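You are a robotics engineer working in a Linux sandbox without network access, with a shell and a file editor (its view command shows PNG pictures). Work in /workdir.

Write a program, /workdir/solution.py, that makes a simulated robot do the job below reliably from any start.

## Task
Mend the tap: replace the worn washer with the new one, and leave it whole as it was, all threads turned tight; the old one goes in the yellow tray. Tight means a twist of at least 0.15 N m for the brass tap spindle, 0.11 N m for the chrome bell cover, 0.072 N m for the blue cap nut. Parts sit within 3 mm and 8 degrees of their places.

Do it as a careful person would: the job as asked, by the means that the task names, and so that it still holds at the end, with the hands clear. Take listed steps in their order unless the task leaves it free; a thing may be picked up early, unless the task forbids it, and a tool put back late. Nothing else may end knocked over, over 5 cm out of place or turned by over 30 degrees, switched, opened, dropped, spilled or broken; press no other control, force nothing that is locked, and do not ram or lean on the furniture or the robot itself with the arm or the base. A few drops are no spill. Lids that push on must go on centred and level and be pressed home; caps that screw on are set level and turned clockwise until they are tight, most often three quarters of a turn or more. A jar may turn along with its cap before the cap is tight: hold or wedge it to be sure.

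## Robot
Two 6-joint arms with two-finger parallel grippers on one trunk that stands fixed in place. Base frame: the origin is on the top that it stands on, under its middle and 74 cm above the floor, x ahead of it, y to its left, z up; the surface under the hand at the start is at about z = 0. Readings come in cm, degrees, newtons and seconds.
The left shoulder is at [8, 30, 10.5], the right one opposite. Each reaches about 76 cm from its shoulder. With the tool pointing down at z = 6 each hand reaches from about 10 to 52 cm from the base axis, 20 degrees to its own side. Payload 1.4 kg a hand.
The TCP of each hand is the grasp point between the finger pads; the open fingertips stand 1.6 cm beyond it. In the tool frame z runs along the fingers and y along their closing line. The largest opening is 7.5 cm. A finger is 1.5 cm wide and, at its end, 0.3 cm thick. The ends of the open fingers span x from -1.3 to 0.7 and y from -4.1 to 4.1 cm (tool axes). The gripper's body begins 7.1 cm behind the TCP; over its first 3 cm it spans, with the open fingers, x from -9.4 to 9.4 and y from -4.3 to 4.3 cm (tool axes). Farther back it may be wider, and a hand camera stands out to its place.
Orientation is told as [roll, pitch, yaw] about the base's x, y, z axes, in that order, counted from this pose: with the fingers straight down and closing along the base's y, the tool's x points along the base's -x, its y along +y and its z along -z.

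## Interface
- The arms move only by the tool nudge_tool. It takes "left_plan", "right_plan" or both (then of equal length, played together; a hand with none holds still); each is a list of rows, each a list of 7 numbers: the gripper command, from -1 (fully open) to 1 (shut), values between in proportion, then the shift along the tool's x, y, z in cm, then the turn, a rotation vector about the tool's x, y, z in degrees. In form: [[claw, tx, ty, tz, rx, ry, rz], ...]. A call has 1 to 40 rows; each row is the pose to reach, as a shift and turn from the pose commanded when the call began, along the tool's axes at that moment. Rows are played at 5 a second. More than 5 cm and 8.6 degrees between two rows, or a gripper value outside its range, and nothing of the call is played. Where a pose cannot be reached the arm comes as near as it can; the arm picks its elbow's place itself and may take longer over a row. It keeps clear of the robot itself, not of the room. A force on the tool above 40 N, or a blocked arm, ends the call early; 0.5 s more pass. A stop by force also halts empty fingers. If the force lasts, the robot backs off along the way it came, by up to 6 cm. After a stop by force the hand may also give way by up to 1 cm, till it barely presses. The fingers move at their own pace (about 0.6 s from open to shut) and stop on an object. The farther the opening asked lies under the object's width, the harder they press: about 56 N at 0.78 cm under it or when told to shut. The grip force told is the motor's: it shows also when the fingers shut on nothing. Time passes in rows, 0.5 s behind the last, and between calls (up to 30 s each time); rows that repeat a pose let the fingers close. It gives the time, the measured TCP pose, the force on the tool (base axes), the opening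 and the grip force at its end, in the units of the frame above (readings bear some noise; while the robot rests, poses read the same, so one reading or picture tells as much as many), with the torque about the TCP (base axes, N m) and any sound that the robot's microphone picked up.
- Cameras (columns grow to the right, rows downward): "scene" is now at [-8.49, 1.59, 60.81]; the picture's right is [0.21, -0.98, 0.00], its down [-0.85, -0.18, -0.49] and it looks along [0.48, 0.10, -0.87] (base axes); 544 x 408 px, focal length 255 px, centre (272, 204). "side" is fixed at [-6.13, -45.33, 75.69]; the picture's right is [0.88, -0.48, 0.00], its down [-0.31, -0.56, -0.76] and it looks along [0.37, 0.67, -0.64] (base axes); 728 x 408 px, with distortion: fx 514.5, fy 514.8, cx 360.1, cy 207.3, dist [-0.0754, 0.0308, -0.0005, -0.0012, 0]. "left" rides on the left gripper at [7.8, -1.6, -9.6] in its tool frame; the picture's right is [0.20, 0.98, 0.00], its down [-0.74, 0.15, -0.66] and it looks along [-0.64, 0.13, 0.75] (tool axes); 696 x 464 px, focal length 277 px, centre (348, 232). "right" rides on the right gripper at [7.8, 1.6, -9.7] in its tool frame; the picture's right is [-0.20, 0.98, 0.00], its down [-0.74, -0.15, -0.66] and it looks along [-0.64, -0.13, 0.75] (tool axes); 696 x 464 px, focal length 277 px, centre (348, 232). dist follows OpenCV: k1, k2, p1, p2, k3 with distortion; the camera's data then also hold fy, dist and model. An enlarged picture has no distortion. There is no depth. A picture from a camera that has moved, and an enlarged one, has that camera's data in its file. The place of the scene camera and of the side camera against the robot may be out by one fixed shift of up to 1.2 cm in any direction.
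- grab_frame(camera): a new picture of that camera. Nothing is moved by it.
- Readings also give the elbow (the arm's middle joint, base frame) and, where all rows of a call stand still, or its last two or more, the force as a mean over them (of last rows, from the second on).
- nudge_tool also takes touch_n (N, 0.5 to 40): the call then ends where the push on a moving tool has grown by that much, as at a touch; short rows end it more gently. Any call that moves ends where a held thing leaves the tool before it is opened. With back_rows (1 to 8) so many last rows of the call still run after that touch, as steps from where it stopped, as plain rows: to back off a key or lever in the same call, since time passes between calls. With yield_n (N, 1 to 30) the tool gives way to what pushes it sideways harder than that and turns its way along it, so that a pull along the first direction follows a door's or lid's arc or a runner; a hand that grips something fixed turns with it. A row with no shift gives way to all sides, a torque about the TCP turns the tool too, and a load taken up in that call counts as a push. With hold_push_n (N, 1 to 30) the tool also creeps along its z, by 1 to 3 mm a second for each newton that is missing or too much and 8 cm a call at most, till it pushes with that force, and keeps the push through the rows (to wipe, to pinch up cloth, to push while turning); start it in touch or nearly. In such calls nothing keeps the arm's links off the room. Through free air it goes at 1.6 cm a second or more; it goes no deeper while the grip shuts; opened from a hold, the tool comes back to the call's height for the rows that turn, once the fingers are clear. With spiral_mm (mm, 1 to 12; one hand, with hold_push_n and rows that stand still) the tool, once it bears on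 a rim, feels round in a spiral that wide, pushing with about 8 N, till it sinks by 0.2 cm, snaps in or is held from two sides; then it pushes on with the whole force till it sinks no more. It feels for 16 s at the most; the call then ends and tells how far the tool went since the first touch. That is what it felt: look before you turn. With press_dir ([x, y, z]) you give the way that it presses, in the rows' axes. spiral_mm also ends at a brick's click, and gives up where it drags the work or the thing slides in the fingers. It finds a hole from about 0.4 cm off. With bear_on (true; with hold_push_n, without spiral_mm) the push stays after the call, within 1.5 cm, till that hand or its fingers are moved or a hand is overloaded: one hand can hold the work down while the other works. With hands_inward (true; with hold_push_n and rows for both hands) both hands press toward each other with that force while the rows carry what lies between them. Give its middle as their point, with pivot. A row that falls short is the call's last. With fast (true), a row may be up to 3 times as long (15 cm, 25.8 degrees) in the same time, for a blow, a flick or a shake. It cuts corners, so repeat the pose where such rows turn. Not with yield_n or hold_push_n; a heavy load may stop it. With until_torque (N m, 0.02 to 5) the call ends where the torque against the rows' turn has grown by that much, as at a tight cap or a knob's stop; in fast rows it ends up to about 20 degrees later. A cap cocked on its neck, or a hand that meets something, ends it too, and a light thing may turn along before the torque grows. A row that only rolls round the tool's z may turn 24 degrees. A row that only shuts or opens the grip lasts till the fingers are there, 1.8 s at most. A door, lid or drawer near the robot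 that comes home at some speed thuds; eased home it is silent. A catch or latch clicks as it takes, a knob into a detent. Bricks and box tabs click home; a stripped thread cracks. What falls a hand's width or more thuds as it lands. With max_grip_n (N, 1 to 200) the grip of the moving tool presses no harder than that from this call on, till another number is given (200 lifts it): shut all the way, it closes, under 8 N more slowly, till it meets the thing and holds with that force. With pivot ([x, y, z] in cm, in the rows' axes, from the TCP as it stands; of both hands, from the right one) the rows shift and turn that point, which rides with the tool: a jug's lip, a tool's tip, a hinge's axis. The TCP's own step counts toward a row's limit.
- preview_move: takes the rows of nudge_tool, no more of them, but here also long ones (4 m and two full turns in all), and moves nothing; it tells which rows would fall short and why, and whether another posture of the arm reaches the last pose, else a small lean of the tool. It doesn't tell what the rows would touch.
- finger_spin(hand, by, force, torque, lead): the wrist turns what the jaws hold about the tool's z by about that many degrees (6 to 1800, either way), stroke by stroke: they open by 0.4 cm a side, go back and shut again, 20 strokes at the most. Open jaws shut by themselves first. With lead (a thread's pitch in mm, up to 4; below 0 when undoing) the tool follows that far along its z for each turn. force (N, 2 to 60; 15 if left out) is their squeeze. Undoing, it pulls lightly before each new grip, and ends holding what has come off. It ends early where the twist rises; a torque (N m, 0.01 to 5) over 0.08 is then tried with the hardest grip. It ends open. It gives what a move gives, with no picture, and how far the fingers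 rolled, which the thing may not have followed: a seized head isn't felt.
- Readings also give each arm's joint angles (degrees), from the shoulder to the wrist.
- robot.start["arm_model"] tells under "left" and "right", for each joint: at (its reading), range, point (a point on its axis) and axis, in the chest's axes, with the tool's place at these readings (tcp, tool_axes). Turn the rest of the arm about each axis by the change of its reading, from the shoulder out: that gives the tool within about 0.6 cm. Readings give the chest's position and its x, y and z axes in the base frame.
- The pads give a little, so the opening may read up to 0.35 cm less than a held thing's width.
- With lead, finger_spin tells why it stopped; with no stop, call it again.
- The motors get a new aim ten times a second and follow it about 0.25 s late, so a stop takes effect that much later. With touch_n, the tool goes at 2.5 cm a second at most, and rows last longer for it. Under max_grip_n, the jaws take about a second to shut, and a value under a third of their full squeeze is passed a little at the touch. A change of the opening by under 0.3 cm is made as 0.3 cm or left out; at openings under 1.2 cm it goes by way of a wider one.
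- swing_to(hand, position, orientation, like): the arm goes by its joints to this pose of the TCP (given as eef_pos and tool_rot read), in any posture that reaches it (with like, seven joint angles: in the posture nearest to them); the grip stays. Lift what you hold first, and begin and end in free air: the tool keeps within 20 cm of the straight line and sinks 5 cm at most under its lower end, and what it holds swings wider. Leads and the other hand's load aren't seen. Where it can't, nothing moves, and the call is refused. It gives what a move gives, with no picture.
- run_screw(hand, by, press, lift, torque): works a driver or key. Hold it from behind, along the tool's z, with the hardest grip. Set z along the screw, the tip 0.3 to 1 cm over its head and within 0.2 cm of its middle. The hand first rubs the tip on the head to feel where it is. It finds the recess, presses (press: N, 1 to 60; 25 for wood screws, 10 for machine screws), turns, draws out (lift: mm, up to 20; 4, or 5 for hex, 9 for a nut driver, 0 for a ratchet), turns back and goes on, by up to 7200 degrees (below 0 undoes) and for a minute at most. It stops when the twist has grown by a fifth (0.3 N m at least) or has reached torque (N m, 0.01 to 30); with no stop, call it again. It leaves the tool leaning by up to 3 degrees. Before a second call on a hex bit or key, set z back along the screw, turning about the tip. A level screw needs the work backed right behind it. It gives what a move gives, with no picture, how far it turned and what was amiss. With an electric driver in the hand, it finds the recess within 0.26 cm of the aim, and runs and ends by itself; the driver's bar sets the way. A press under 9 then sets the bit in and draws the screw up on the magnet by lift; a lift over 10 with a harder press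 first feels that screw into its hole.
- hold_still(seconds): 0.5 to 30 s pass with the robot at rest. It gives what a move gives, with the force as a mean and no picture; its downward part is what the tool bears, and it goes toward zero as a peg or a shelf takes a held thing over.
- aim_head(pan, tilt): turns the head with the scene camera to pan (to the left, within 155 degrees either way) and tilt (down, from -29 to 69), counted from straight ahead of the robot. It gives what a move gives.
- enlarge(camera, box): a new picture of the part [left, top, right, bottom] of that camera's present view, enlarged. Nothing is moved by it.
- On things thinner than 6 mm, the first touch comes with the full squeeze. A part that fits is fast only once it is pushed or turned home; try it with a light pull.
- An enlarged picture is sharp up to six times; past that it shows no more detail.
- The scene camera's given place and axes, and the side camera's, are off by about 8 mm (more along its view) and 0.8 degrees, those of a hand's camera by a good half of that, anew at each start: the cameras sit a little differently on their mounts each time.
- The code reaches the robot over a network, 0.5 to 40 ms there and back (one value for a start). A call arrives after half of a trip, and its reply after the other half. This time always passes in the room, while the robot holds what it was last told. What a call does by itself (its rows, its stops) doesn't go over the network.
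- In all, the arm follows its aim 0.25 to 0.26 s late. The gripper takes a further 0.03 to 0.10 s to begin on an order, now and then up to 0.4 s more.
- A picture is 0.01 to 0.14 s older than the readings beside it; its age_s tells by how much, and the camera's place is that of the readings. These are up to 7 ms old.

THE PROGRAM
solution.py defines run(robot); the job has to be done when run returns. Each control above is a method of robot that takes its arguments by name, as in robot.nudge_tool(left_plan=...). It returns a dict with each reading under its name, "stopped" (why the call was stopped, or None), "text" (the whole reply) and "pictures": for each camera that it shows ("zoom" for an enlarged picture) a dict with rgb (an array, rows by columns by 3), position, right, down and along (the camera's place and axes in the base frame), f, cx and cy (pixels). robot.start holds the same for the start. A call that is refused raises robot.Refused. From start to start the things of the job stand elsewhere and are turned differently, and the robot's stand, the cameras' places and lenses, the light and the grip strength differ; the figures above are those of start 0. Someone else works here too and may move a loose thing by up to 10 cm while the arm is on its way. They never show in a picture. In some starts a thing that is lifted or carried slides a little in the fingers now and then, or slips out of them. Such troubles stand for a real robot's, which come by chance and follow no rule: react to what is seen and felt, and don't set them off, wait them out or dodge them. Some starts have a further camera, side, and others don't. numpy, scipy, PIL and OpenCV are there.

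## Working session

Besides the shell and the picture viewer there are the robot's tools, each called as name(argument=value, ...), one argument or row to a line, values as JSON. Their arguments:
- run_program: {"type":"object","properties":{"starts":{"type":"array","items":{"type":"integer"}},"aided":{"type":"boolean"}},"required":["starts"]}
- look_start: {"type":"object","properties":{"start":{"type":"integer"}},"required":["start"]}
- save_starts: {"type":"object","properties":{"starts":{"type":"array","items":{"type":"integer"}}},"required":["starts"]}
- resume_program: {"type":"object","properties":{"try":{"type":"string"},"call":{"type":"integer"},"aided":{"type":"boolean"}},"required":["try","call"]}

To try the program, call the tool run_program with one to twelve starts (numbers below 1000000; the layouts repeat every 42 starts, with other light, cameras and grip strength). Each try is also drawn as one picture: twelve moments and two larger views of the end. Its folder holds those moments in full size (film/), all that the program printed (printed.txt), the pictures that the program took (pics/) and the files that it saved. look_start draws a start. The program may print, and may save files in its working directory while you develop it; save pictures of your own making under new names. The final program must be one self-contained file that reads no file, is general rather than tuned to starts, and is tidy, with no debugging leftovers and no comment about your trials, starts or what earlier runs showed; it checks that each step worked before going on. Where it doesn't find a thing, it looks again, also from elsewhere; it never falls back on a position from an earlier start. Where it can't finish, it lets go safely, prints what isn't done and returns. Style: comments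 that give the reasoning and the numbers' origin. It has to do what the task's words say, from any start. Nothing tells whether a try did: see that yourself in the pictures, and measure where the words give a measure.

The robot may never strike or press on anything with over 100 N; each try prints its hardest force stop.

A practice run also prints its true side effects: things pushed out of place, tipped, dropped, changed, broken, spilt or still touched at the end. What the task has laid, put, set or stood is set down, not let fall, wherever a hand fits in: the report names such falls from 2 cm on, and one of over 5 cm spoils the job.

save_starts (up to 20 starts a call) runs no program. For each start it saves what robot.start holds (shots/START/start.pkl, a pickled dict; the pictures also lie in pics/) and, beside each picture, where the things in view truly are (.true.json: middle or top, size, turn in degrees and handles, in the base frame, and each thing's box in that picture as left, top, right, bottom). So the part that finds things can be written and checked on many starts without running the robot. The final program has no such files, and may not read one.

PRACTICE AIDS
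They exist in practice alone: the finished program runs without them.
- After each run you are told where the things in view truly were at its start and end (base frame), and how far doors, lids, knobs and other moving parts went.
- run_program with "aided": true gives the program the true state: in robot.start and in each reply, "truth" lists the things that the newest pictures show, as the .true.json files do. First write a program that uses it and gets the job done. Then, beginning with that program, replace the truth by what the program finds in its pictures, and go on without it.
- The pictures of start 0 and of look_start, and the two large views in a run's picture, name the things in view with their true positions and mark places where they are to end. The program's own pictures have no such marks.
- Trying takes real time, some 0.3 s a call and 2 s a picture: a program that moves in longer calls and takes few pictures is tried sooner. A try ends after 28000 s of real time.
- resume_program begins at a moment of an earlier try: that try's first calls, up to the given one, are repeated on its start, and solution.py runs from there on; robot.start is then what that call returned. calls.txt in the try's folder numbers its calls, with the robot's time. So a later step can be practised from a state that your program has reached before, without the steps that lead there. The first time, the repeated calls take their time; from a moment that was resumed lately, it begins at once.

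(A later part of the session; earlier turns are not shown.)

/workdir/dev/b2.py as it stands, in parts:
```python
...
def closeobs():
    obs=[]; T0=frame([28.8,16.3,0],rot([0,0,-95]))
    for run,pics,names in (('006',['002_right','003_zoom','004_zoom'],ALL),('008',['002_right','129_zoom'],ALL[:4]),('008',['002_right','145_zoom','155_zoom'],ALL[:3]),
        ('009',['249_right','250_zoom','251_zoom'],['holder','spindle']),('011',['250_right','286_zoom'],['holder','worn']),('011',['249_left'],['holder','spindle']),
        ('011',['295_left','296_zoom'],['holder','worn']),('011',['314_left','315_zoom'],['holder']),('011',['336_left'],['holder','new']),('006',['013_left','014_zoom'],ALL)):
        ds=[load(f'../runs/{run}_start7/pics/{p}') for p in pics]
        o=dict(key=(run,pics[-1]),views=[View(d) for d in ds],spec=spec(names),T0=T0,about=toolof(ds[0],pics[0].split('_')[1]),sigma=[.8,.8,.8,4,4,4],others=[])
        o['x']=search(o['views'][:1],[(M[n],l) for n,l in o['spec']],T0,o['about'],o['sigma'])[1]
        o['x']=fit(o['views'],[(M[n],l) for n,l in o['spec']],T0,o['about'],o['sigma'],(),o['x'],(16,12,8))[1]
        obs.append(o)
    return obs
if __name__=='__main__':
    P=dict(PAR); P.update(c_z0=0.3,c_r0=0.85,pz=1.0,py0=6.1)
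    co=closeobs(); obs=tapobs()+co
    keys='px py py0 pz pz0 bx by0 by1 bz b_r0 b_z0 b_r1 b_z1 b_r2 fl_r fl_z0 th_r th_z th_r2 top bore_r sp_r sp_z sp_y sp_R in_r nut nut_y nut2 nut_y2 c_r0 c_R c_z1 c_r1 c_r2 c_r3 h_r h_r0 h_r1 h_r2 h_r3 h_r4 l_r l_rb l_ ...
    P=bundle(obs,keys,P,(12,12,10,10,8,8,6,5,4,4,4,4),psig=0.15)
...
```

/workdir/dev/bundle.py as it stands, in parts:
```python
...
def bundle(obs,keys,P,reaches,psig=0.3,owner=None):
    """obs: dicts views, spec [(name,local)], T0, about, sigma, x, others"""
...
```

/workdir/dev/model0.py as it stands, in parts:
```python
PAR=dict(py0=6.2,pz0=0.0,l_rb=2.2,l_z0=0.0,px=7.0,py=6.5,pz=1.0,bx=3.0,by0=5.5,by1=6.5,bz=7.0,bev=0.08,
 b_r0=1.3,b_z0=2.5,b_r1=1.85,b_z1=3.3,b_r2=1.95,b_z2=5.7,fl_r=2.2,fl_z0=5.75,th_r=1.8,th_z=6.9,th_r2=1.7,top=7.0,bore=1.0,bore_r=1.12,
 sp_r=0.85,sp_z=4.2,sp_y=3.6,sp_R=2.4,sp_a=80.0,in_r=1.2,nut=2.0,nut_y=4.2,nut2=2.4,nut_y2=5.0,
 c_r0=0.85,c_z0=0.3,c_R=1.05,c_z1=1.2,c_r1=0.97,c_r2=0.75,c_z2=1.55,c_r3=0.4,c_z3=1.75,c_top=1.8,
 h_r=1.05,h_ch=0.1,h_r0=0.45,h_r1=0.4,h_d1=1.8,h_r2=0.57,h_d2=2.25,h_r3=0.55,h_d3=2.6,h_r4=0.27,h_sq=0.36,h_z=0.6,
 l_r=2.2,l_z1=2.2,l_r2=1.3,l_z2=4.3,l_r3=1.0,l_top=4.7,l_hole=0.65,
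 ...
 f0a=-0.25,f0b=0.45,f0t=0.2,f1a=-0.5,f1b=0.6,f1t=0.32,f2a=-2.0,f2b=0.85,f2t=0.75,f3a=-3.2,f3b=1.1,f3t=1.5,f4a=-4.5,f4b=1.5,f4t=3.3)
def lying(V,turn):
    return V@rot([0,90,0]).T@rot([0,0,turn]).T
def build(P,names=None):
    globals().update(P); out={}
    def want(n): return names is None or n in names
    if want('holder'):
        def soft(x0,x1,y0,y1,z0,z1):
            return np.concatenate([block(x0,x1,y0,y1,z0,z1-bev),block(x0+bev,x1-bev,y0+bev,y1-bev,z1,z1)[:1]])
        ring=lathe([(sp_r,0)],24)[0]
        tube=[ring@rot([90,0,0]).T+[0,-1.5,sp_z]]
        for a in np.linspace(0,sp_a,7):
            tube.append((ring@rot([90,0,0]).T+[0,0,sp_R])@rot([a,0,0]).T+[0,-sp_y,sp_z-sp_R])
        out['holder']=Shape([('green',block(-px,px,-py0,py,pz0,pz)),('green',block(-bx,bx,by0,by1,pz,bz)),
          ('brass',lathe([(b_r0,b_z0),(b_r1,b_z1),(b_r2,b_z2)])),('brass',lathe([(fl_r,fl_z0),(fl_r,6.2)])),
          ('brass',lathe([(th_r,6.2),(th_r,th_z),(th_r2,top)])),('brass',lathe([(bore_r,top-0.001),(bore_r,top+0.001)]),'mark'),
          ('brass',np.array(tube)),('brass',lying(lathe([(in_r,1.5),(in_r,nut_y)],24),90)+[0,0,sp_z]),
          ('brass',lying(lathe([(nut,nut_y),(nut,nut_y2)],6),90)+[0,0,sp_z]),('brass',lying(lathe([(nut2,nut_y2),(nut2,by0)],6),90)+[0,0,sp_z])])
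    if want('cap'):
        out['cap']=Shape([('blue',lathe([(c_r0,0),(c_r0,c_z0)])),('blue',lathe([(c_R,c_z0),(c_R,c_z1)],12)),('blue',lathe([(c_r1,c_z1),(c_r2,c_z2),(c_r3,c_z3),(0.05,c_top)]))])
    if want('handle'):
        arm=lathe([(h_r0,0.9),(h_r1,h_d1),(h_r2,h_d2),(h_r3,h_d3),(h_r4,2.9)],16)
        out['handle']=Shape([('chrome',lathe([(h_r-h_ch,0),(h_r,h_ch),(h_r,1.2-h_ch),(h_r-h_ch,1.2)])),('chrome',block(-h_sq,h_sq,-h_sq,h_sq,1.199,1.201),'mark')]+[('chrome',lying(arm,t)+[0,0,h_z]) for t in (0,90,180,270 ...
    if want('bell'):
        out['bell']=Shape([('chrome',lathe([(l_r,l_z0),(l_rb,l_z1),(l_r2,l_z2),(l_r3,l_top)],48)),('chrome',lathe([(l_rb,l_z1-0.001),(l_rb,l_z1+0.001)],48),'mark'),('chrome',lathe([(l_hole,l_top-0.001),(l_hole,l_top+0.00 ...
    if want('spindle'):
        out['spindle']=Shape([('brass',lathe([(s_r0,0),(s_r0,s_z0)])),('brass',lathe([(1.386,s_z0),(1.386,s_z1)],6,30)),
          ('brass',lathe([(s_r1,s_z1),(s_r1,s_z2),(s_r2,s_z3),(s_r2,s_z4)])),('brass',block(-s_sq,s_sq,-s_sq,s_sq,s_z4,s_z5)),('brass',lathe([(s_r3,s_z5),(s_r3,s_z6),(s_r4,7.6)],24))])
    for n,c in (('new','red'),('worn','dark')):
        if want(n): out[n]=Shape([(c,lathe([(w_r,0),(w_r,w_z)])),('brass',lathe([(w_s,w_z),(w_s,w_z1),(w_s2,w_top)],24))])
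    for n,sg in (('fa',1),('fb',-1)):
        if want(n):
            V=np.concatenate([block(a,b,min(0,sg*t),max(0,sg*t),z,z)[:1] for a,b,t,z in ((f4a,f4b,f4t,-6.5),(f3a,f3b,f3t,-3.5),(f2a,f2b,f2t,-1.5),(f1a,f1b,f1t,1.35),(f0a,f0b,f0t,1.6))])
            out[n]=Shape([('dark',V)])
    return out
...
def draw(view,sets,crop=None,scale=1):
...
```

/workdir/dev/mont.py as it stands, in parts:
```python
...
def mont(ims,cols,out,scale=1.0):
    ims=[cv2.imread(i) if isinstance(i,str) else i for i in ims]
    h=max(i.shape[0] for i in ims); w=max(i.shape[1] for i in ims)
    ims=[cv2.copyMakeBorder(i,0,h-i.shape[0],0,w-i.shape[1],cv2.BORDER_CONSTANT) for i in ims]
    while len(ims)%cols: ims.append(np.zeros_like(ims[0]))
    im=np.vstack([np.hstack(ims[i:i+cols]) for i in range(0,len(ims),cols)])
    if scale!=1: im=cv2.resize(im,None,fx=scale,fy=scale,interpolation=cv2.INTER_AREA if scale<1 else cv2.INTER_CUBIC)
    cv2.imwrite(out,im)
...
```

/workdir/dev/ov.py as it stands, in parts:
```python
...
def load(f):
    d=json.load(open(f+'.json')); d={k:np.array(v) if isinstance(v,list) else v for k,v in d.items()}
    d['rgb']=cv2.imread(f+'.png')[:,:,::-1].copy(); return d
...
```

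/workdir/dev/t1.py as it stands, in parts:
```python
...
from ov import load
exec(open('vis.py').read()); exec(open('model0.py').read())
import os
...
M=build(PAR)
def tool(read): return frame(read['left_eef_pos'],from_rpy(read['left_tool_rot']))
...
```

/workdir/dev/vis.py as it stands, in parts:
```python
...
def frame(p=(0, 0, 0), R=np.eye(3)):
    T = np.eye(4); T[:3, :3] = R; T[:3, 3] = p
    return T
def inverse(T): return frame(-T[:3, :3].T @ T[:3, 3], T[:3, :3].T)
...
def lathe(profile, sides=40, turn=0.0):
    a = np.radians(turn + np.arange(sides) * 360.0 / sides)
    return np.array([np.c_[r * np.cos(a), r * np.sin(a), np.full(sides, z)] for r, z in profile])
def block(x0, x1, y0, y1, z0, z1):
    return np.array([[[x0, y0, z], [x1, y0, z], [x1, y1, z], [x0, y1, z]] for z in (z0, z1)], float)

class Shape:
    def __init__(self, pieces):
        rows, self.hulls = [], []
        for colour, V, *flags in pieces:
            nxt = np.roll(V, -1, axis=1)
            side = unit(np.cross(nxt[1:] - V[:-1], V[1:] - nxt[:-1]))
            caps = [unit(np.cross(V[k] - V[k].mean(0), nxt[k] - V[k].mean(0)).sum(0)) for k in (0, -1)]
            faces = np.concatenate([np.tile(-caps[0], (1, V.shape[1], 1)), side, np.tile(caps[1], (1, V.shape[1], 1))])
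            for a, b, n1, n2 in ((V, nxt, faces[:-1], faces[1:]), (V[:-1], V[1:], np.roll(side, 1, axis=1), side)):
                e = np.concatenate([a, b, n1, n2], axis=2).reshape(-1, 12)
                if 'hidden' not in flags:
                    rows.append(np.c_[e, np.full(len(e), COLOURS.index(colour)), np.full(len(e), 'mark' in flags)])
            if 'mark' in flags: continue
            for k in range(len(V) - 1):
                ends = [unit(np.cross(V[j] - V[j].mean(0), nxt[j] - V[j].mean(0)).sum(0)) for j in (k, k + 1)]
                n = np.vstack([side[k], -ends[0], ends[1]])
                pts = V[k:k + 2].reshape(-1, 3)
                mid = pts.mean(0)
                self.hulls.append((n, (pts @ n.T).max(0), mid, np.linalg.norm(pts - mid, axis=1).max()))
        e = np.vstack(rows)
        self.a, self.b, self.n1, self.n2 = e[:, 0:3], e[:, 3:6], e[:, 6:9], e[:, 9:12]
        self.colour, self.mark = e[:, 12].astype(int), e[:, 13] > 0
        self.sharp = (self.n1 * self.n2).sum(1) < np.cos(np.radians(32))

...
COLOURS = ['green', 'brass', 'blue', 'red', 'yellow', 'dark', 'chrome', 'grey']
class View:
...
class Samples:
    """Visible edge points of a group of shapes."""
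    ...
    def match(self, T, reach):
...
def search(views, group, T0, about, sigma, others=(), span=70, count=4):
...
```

View /workdir/v/a.png

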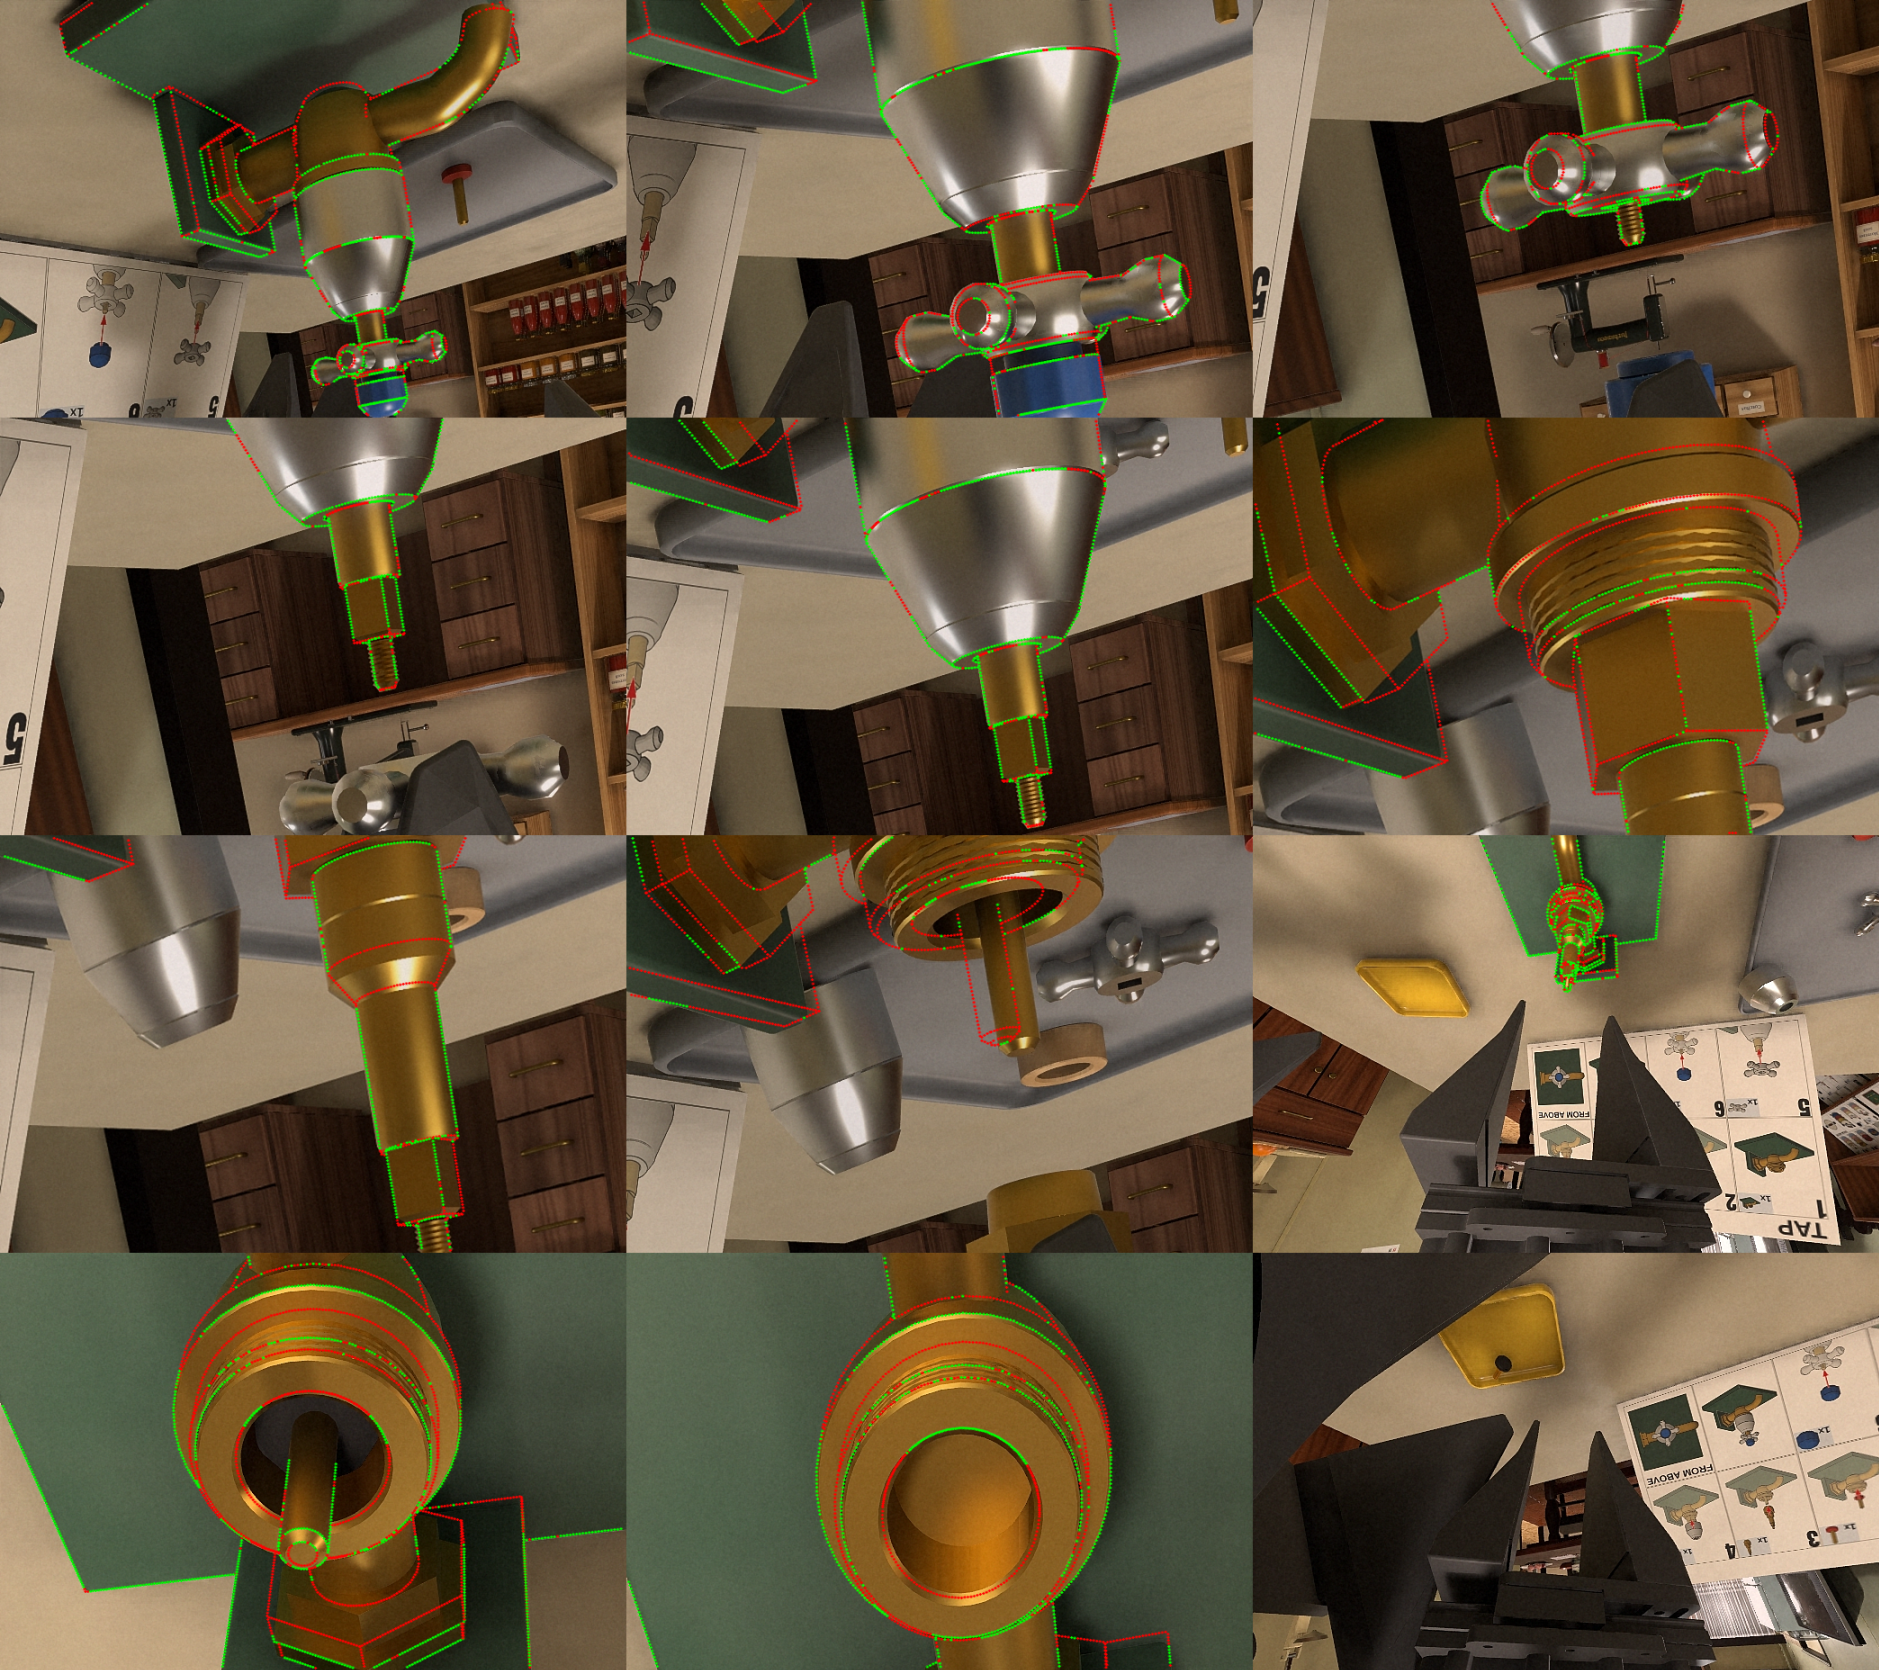

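```bash
cd /workdir/dev && python3 - <<'E'
s=open('vis.py').read()
s=s.replace("""                if 'hidden' not in flags:
                    rows.append(np.c_[e, np.full(len(e), COLOURS.index(colour)), np.full(len(e), 'mark' in flags)])""",
"""                rows.append(np.c_[e, np.tile([COLOURS.index(colour), 'mark' in flags, 'round' in flags], (len(e), 1))])""")
s=s.replace("self.sharp = (self.n1 * self.n2).sum(1) < np.cos(np.radians(32))","self.sharp = ((self.n1 * self.n2).sum(1) < np.cos(np.radians(32))) & (e[:, 14] == 0)")
s=s.replace('''class Shape:''','''def oblong(x0, x1, y0, y1, z, corner):
    a = np.radians(np.add.outer([180, 270, 0, 90], [0, 30, 60, 90]))
    middles = np.array([[x0 + corner, y0 + corner], [x1 - corner, y0 + corner], [x1 - corner, y1 - corner], [x0 + corner, y1 - corner]])
    return np.c_[(middles[:, :1] + corner * np.cos(a)).ravel(), (middles[:, 1:] + corner * np.sin(a)).ravel(), np.full(16, z)]
def slab(x0, x1, y0, y1, z0, z1, r):
    steps = ((0.6 * r, z0), (0, z0 + 0.6 * r), (0, z1 - 0.6 * r), (0.6 * r, z1))
    return np.array([oblong(x0 + d, x1 - d, y0 + d, y1 - d, z, r - d) for d, z in steps])
def circle(colour, r, z): return colour, lathe([(r, z - 0.001), (r, z + 0.001)], 48), 'mark'

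class Shape:''')
open('vis.py','w').write(s)
s=open('model0.py').read()
i=s.index("        def soft("); j=s.index("        ring=lathe")
s=s[:i]+s[j:]
i=s.index("        out['holder']"); j=s.index("    if want('handle')")
s=s[:i]+'''        out['holder']=Shape([('green',slab(-px,px,-py0,py,pz0,pz,bev),'round'),('green',slab(-bx,bx,by0,by1,0.5,bz,bev),'round'),
          ('brass',lathe([(b_r0,b_z0),(b_r1,b_z1),(b_r2,fl_z0)]),'round'),('brass',lathe([(fl_r,fl_z0),(fl_r,fl_z1),(fl_r-0.05,fl_z1+0.05)],48),'round'),
          ('brass',lathe([(th_r,6.1),(th_r,th_z),(th_r2,top)],48),'round'),circle('brass',bore_r,top),circle('brass',th_r2,top),
          ('brass',np.array(tube),'round'),('brass',lying(lathe([(in_r,1.5),(in_r,nut_y)],24),90)+[0,0,sp_z],'round'),
          ('brass',lying(lathe([(nut,nut_y),(nut,by0)],6),90)+[0,0,sp_z],'round')])
    if want('cap'):
        out['cap']=Shape([('blue',lathe([(c_r0,0),(c_r0,c_z0)]),'round'),('blue',lathe([(c_R,c_z0),(c_R,c_z1)],36),'round'),('blue',lathe([(c_r1,c_z1),(c_r2,c_z2),(c_r3,c_z3),(0.05,c_top)]),'round')])
'''+s[j:]
s=s.replace("PAR=dict(","PAR=dict(fl_z1=6.15,")
s=s.replace("(h_r-h_ch,1.2)])),","(h_r-h_ch,1.2)]),'round'),").replace("+[0,0,h_z]) for t","+[0,0,h_z],'round') for t")
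s=s.replace("(l_r3,l_top)],48)),('chrome',lathe([(l_rb,l_z1-0.001),(l_rb,l_z1+0.001)],48),'mark'),('chrome',lathe([(l_hole,l_top-0.001),(l_hole,l_top+0.001)]),'mark')","(l_r3,l_top)],48),'round'),circle('chrome',l_rb,l_z1),circle('chrome',l_r3,l_top),circle('chrome',l_hole,l_top)")
s=s.replace("(s_r2,s_z3),(s_r2,s_z4)])),","(s_r2,s_z3),(s_r2,s_z4)]),'round'),").replace("(s_r4,7.6)],24))","(s_r4,7.6)],24),'round')").replace("(w_s2,w_top)],24))","(w_s2,w_top)],24),'round')")
open('model0.py','w').write(s)
s=open('b2.py').read()
s=s.replace("('011',['250_right','286_zoom'],['holder','worn']),","").replace("('011',['336_left'],['holder','new']),","")
s=s.replace("P.update(c_z0=0.3,c_r0=0.85,pz=1.0,py0=6.1)","P.update(c_z0=0.25,c_r0=0.85,pz=1.3,pz0=0.0,bev=0.2,top=7.1,th_z=7.0,th_r2=1.7,s_z2=3.45,s_z3=3.85,s_z1=2.1,nut=2.05,nut_y=4.6,w_s=0.3)")
s=s.replace(" pz0 "," pz0 bev fl_z1 ").replace(" b_z2 "," ").replace(" top "," ").replace(" nut2 nut_y2 c_r0 "," c_z0 ")
open('b2.py','w').write(s)
E
python3 b2.py
```

```text
reach 12 q 0.568 maxd pz0 0.196
reach 12 q 0.563 maxd c_z0 0.071
reach 10 q 0.56 maxd c_z0 0.074
reach 10 q 0.573 maxd nut_y 0.06
reach 8 q 0.635 maxd c_r3 0.041
reach 8 q 0.656 maxd c_r3 0.021
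reach 6 q 0.682 maxd sp_y 0.018
reach 5 q 0.699 maxd b_z0 0.016
reach 4 q 0.713 maxd th_z 0.022
reach 4 q 0.718 maxd th_z 0.011
reach 4 q 0.721 maxd th_r 0.006
reach 4 q 0.723 maxd th_r 0.01
px=6.98(0.01) py=6.47(0.02) py0=5.99(0.01) pz=1.35(0.03) pz0=0.22(0.04) bev=0.19(0.02) fl_z1=6.17(0.02) bx=2.98(0.01) by0=5.31(0.01) by1=6.27(0.01) bz=6.58(0.02) b_r0=1.16(0.10) b_z0=2.82(0.11) b_r1=1.62(0.03) b_z1=3.43(0.09) b_r2=1.95(0.06) fl_r=2.15(0.01) fl_z0=5.72(0.01) th_r=1.80(0.05) th_z=6.89(0.10) th_r2=1.69(0.01) bore_r=1.18(0.01) sp_r=0.82(0.01) sp_z=4.21(0.02) sp_y=4.15(0.03) sp_R=1.94(0.03) in_r=1.03(0.01) nut=2.08(0.01) nut_y=4.87(0.02) c_z0=0.00(0.00) c_R=1.02(0.00) c_z1=1.13(0.01) c_r1=1.03(0.00) c_r2=0.76(0.01) c_r3=0.43(0.02) h_r=1.13(0.01) h_r0=0.44(0.01) h_r1=0.38(0.00) h_r2=0.56(0.00) h_r3=0.55(0.00) h_r4=0.32(0.01) l_r=2.20(0.01) l_rb=2.22(0.00) l_z1=2.38(0.01) l_r2=1.42(0.02) l_z2=4.31(0.04) l_r3=1.05(0.00) s_z1=2.10(0.01) s_r1=0.87(0.01) s_z2=3.51(0.05) s_r2=0.56(0.00) s_z3=3.82(0.05) s_z4=5.70(0.02) s_sq=0.37(0.00) s_z5=6.71(0.02) s_r3=0.20(0.01) w_s=0.34(0.01) w_z1=3.36(0.05)
```

View /workdir/v/a.png

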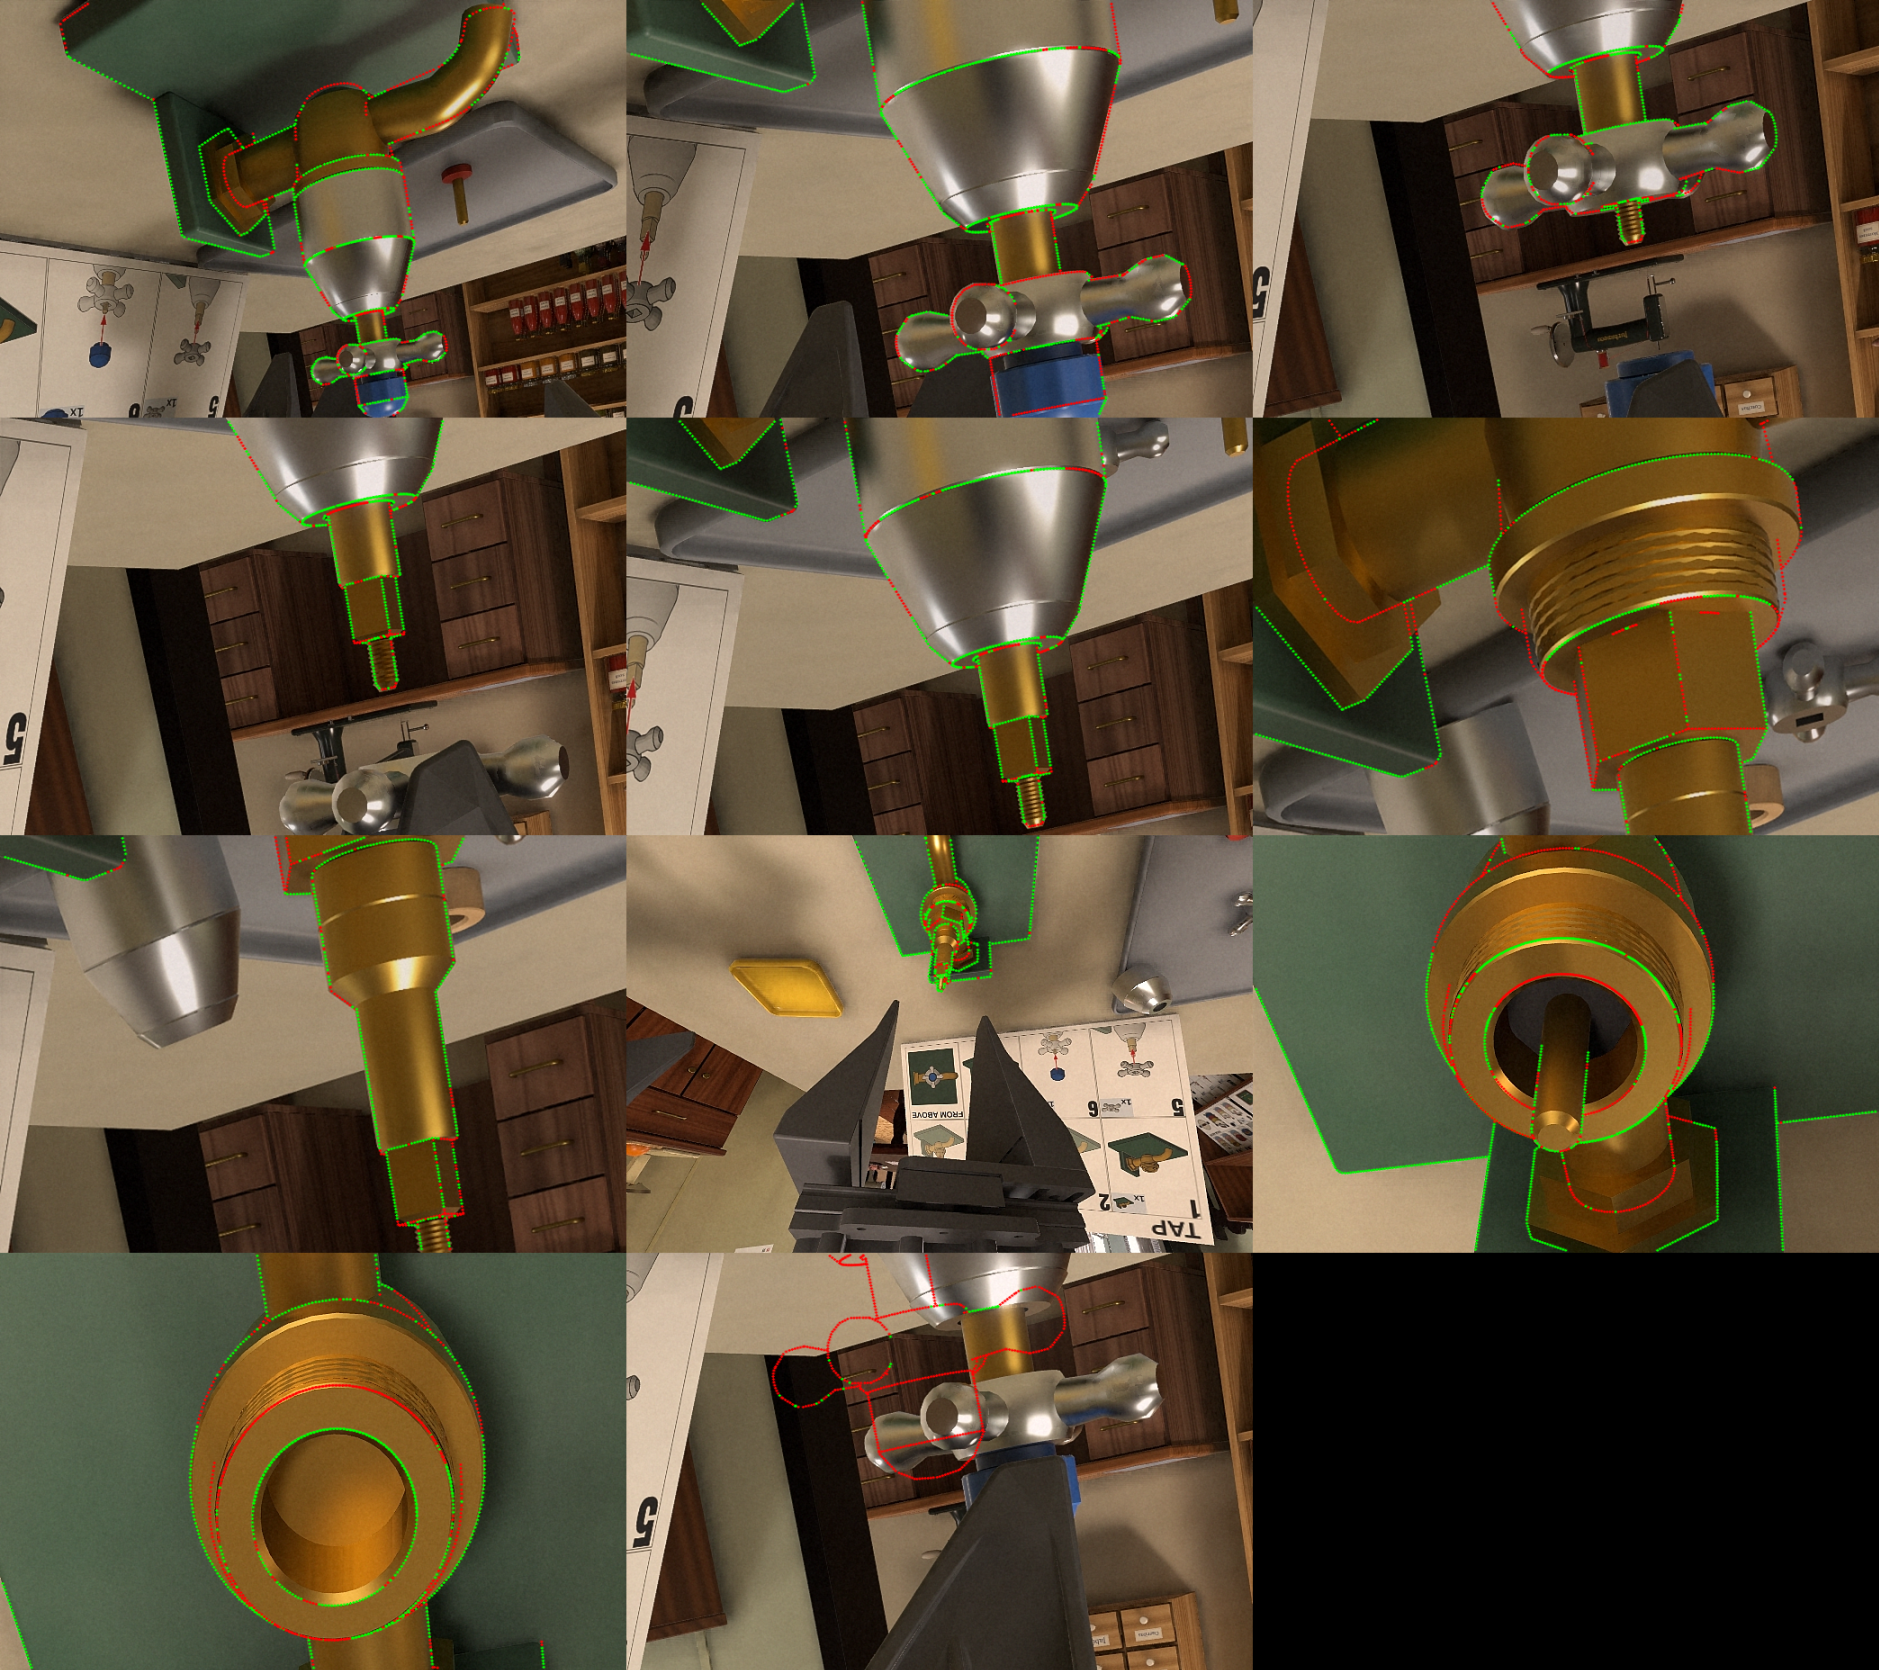

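```bash
cd /workdir/dev && sed -i "s/,('006',\['013_left','014_zoom'\],ALL))/)/" b2.py && cat > t3.py <<'E'
from t1 import *
ims=[]
for s in (1,13):
    log,truth,_=pickle.load(open(f'../runs/012_start{s}/log.pkl','rb'))
    for i,k in ((1,1),(2,0),(2,1)):
        e=log[i]; v=View(e['pics'][k]); T=tool(e['read']); w=e['read']['left_grip_width']/2
        g=[(M['fa'],frame([0,w,0])),(M['fb'],frame([0,-w,0]))]
        z=Samples(v,g,T,(),5); z.match(T,5); im=draw(v,[(z,T)])
        ims.append((255*(im/255.)**0.6).astype(np.uint8))
mont(ims,3,'../v/a.png',0.9)
E
python3 t3.py
```

```text
(no output)
```

View /workdir/v/a.png

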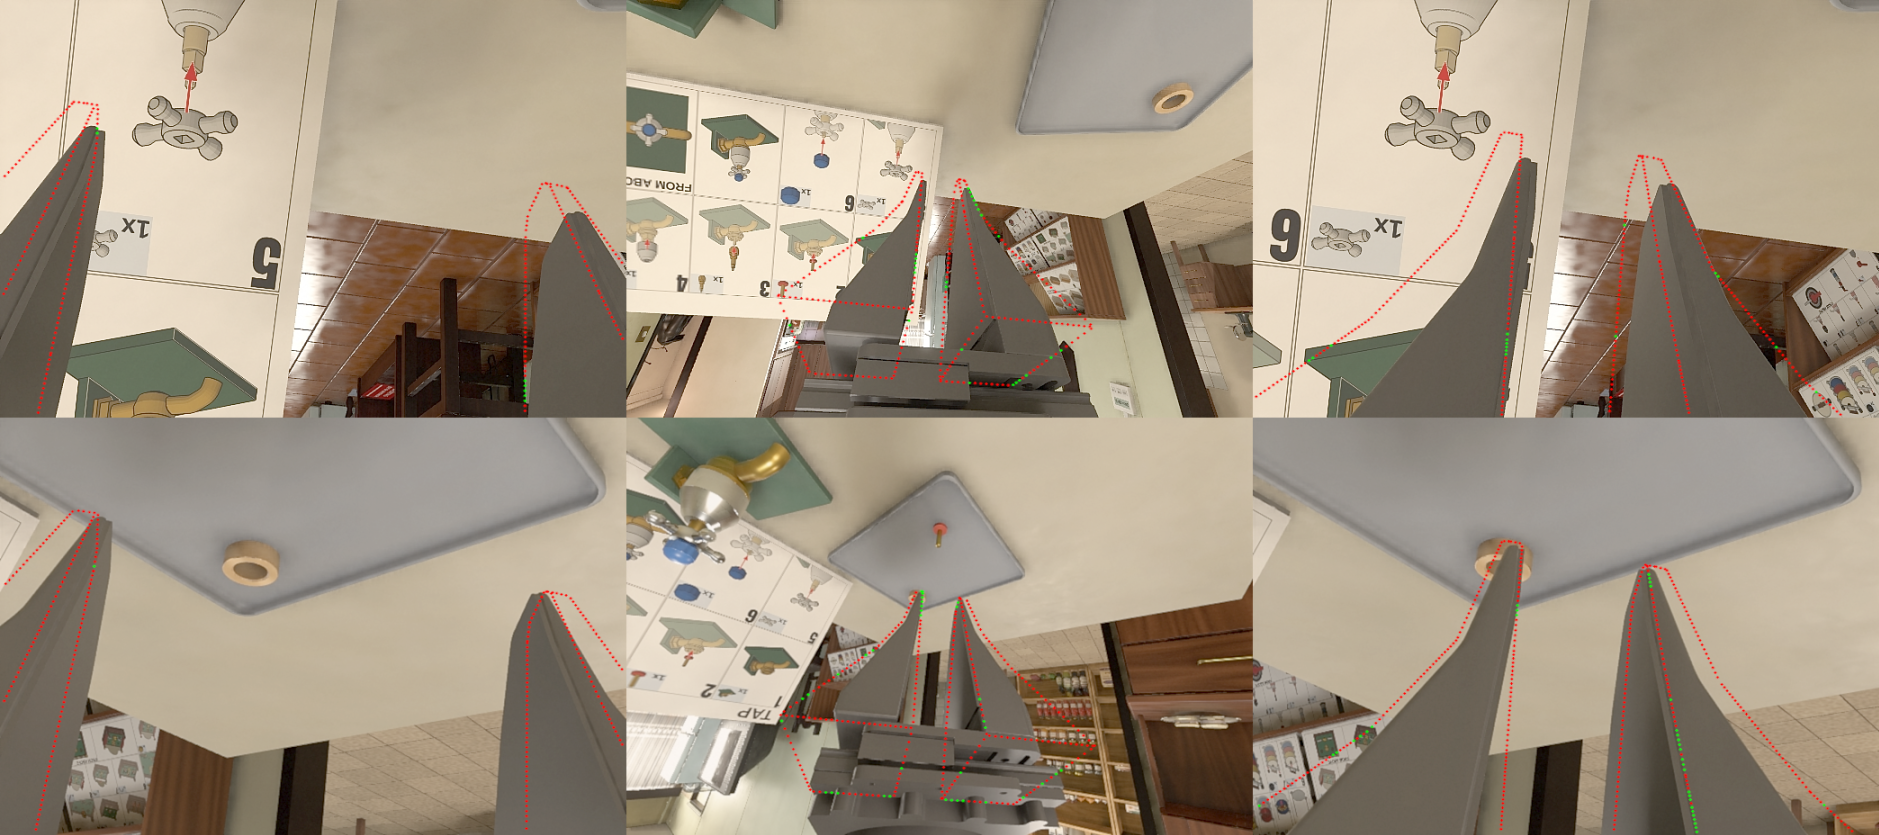

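```bash
cd /workdir/dev && python3 - <<'E'
s=open('model0.py').read()
i=s.index("            V=np.concatenate([block(a,b"); j=s.index("            out[n]=Shape([('dark',V)])")
s=s[:i]+'''            V=np.array([[[P[f'g{k}a'],0,z],[P[f'g{k}b'],0,z],[P[f'g{k}c'],sg*P[f'g{k}t'],z],[P[f'g{k}d'],sg*P[f'g{k}t'],z]][::sg] for k,z in enumerate(FZ)])
'''+s[j:]
s=s.replace("Shape([('dark',V)])","Shape([('dark',V,'round')])")
s=s.replace("def lying","""FZ=(-3.6,-2.4,-1.2,0.0,1.3,1.6)
for k,(a,b,t) in enumerate(((-2.6,1.1,1.7),(-2.2,0.95,1.05),(-1.75,0.85,0.62),(-1.3,0.7,0.38),(-0.8,0.5,0.2),(-0.2,0.3,0.14))):
    PAR.update({f'g{k}a':a,f'g{k}b':b,f'g{k}c':b-0.05,f'g{k}d':a*0.6,f'g{k}t':t})
def lying""")
open('model0.py','w').write(s)
E
cat > b3.py <<'E'
from bundle import *
def fobs():
    obs=[]
    def add(key,pics,read):
        T=tool(read); w=read['left_grip_width']/2
        o=dict(key=key,views=[View(p) for p in pics],spec=[('fa',frame([0,w,0])),('fb',frame([0,-w,0]))],T0=T,about=T@frame([7.8,-1.6,-9.6]),sigma=[.27,.27,.27,.27,.27,.27],others=[])
        o['x']=search(o['views'][:1],[(M[n],l) for n,l in o['spec']],T,o['about'],o['sigma'],span=20,count=2)[1]
        obs.append(o)
    for s in range(44):
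        st=pickle.load(open(f'../shots/{s}/start.pkl','rb')); add((s,0),[st['pictures']['left']],st)
    for s in (1,4,9,11,13,16,26,34):
        log,truth,_=pickle.load(open(f'../runs/012_start{s}/log.pkl','rb'))
        for i in (1,2): add((s,i),log[i]['pics'],log[i]['read'])
    return obs
if __name__=='__main__':
    P=dict(PAR); obs=fobs()
    keys=[f'g{k}{c}' for k in range(6) for c in 'abcdt']
    P=bundle(obs,keys,P,(14,12,10,10,8,8,6,5,4,4,4,4),psig=0.2)
    json.dump(P,open('par.json','w'))
    X=np.array([o['x'] for o in obs]); print(X[:44].mean(0),X[:44].std(0))
    d={o['key']:o for o in obs}
    for s in (1,4,9,11,13,16,26,34): print(s,*[np.r_[(inverse(d[s,i]['T0'])@d[s,i]['T'])[:3,3],d[s,i]['q']] for i in range(3)])
    ims=[draw(d[s,i]['views'][k],[(z,d[s,i]['T']) for z in d[s,i]['sets']]) for s in (1,13) for i,k in ((1,1),(1,0),(2,1))]
    mont(ims,3,'../v/a.png',0.9)
E
python3 b3.py
```

```text
reach 14 q 0.222 maxd g1a 0.623
reach 12 q 0.36 maxd g1b 0.462
reach 10 q 0.406 maxd g0a 0.3
reach 10 q 0.446 maxd g2b 0.279
reach 8 q 0.507 maxd g5a 0.148
reach 8 q 0.508 maxd g5b 0.074
reach 6 q 0.512 maxd g5b 0.131
reach 5 q 0.521 maxd g5b 0.074
reach 4 q 0.528 maxd g5b 0.082
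reach 4 q 0.524 maxd g5b 0.105
reach 4 q 0.518 maxd g5a 1.214
reach 4 q 0.529 maxd g5a 0.097
g0a=-3.48(0.06) g0b=1.11(0.17) g0c=0.73(0.04) g0d=-1.56(0.18) g0t=1.72(0.02) g1a=-3.09(0.04) g1b=0.91(0.19) g1c=0.82(0.04) g1d=-1.32(0.20) g1t=1.09(0.02) g2a=-2.31(0.03) g2b=0.69(0.15) g2c=0.75(0.03) g2d=-1.05(0.20) g2t=0.67(0.01) g3a=-1.64(0.03) g3b=0.96(0.06) g3c=0.79(0.06) g3d=-0.78(0.20) g3t=0.52(0.03) g4a=-0.46(0.03) g4b=0.72(0.04) g4c=0.76(0.03) g4d=-0.48(0.20) g4t=0.23(0.01) g5a=0.63(0.10) g5b=-0.45(0.09) g5c=0.24(0.20) g5d=-0.12(0.20) g5t=0.19(0.19)
[-0.07 -0.05 -0.08 -0.06 -0.01  0.07] [0.22 0.3  0.28 0.09 0.04 0.06]
1 [-0.14  0.24 -0.56  0.58] [-0.2   0.24 -0.5   0.61] [-0.13  0.26 -0.54  0.49]
4 [-0.19  0.63  0.16  0.57] [-0.21  0.68  0.21  0.6 ] [-0.05  0.61 -0.04  0.57]
9 [-0.25 -0.3  -0.05  0.61] [-0.3  -0.27  0.03  0.53] [-0.14 -0.29 -0.17  0.46]
11 [ 0.08 -0.63 -0.5   0.58] [ 0.08 -0.65 -0.52  0.61] [ 0.14 -0.69 -0.66  0.64]
13 [-0.15 -0.28 -0.01  0.33] [-0.17  0.25  0.01  0.41] [-0.33 -0.04  0.21  0.51]
16 [ 0.05 -0.03 -0.06  0.52] [ 0.08  0.03 -0.06  0.57] [ 0.21  0.   -0.23  0.56]
26 [ 0.01  0.33 -0.1   0.48] [ 0.    0.35 -0.07  0.55] [ 0.11  0.32 -0.13  0.45]
34 [-0.15  0.18  0.21  0.56] [-0.11  0.25  0.39  0.55] [0.07 0.24 0.11 0.5 ]
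```

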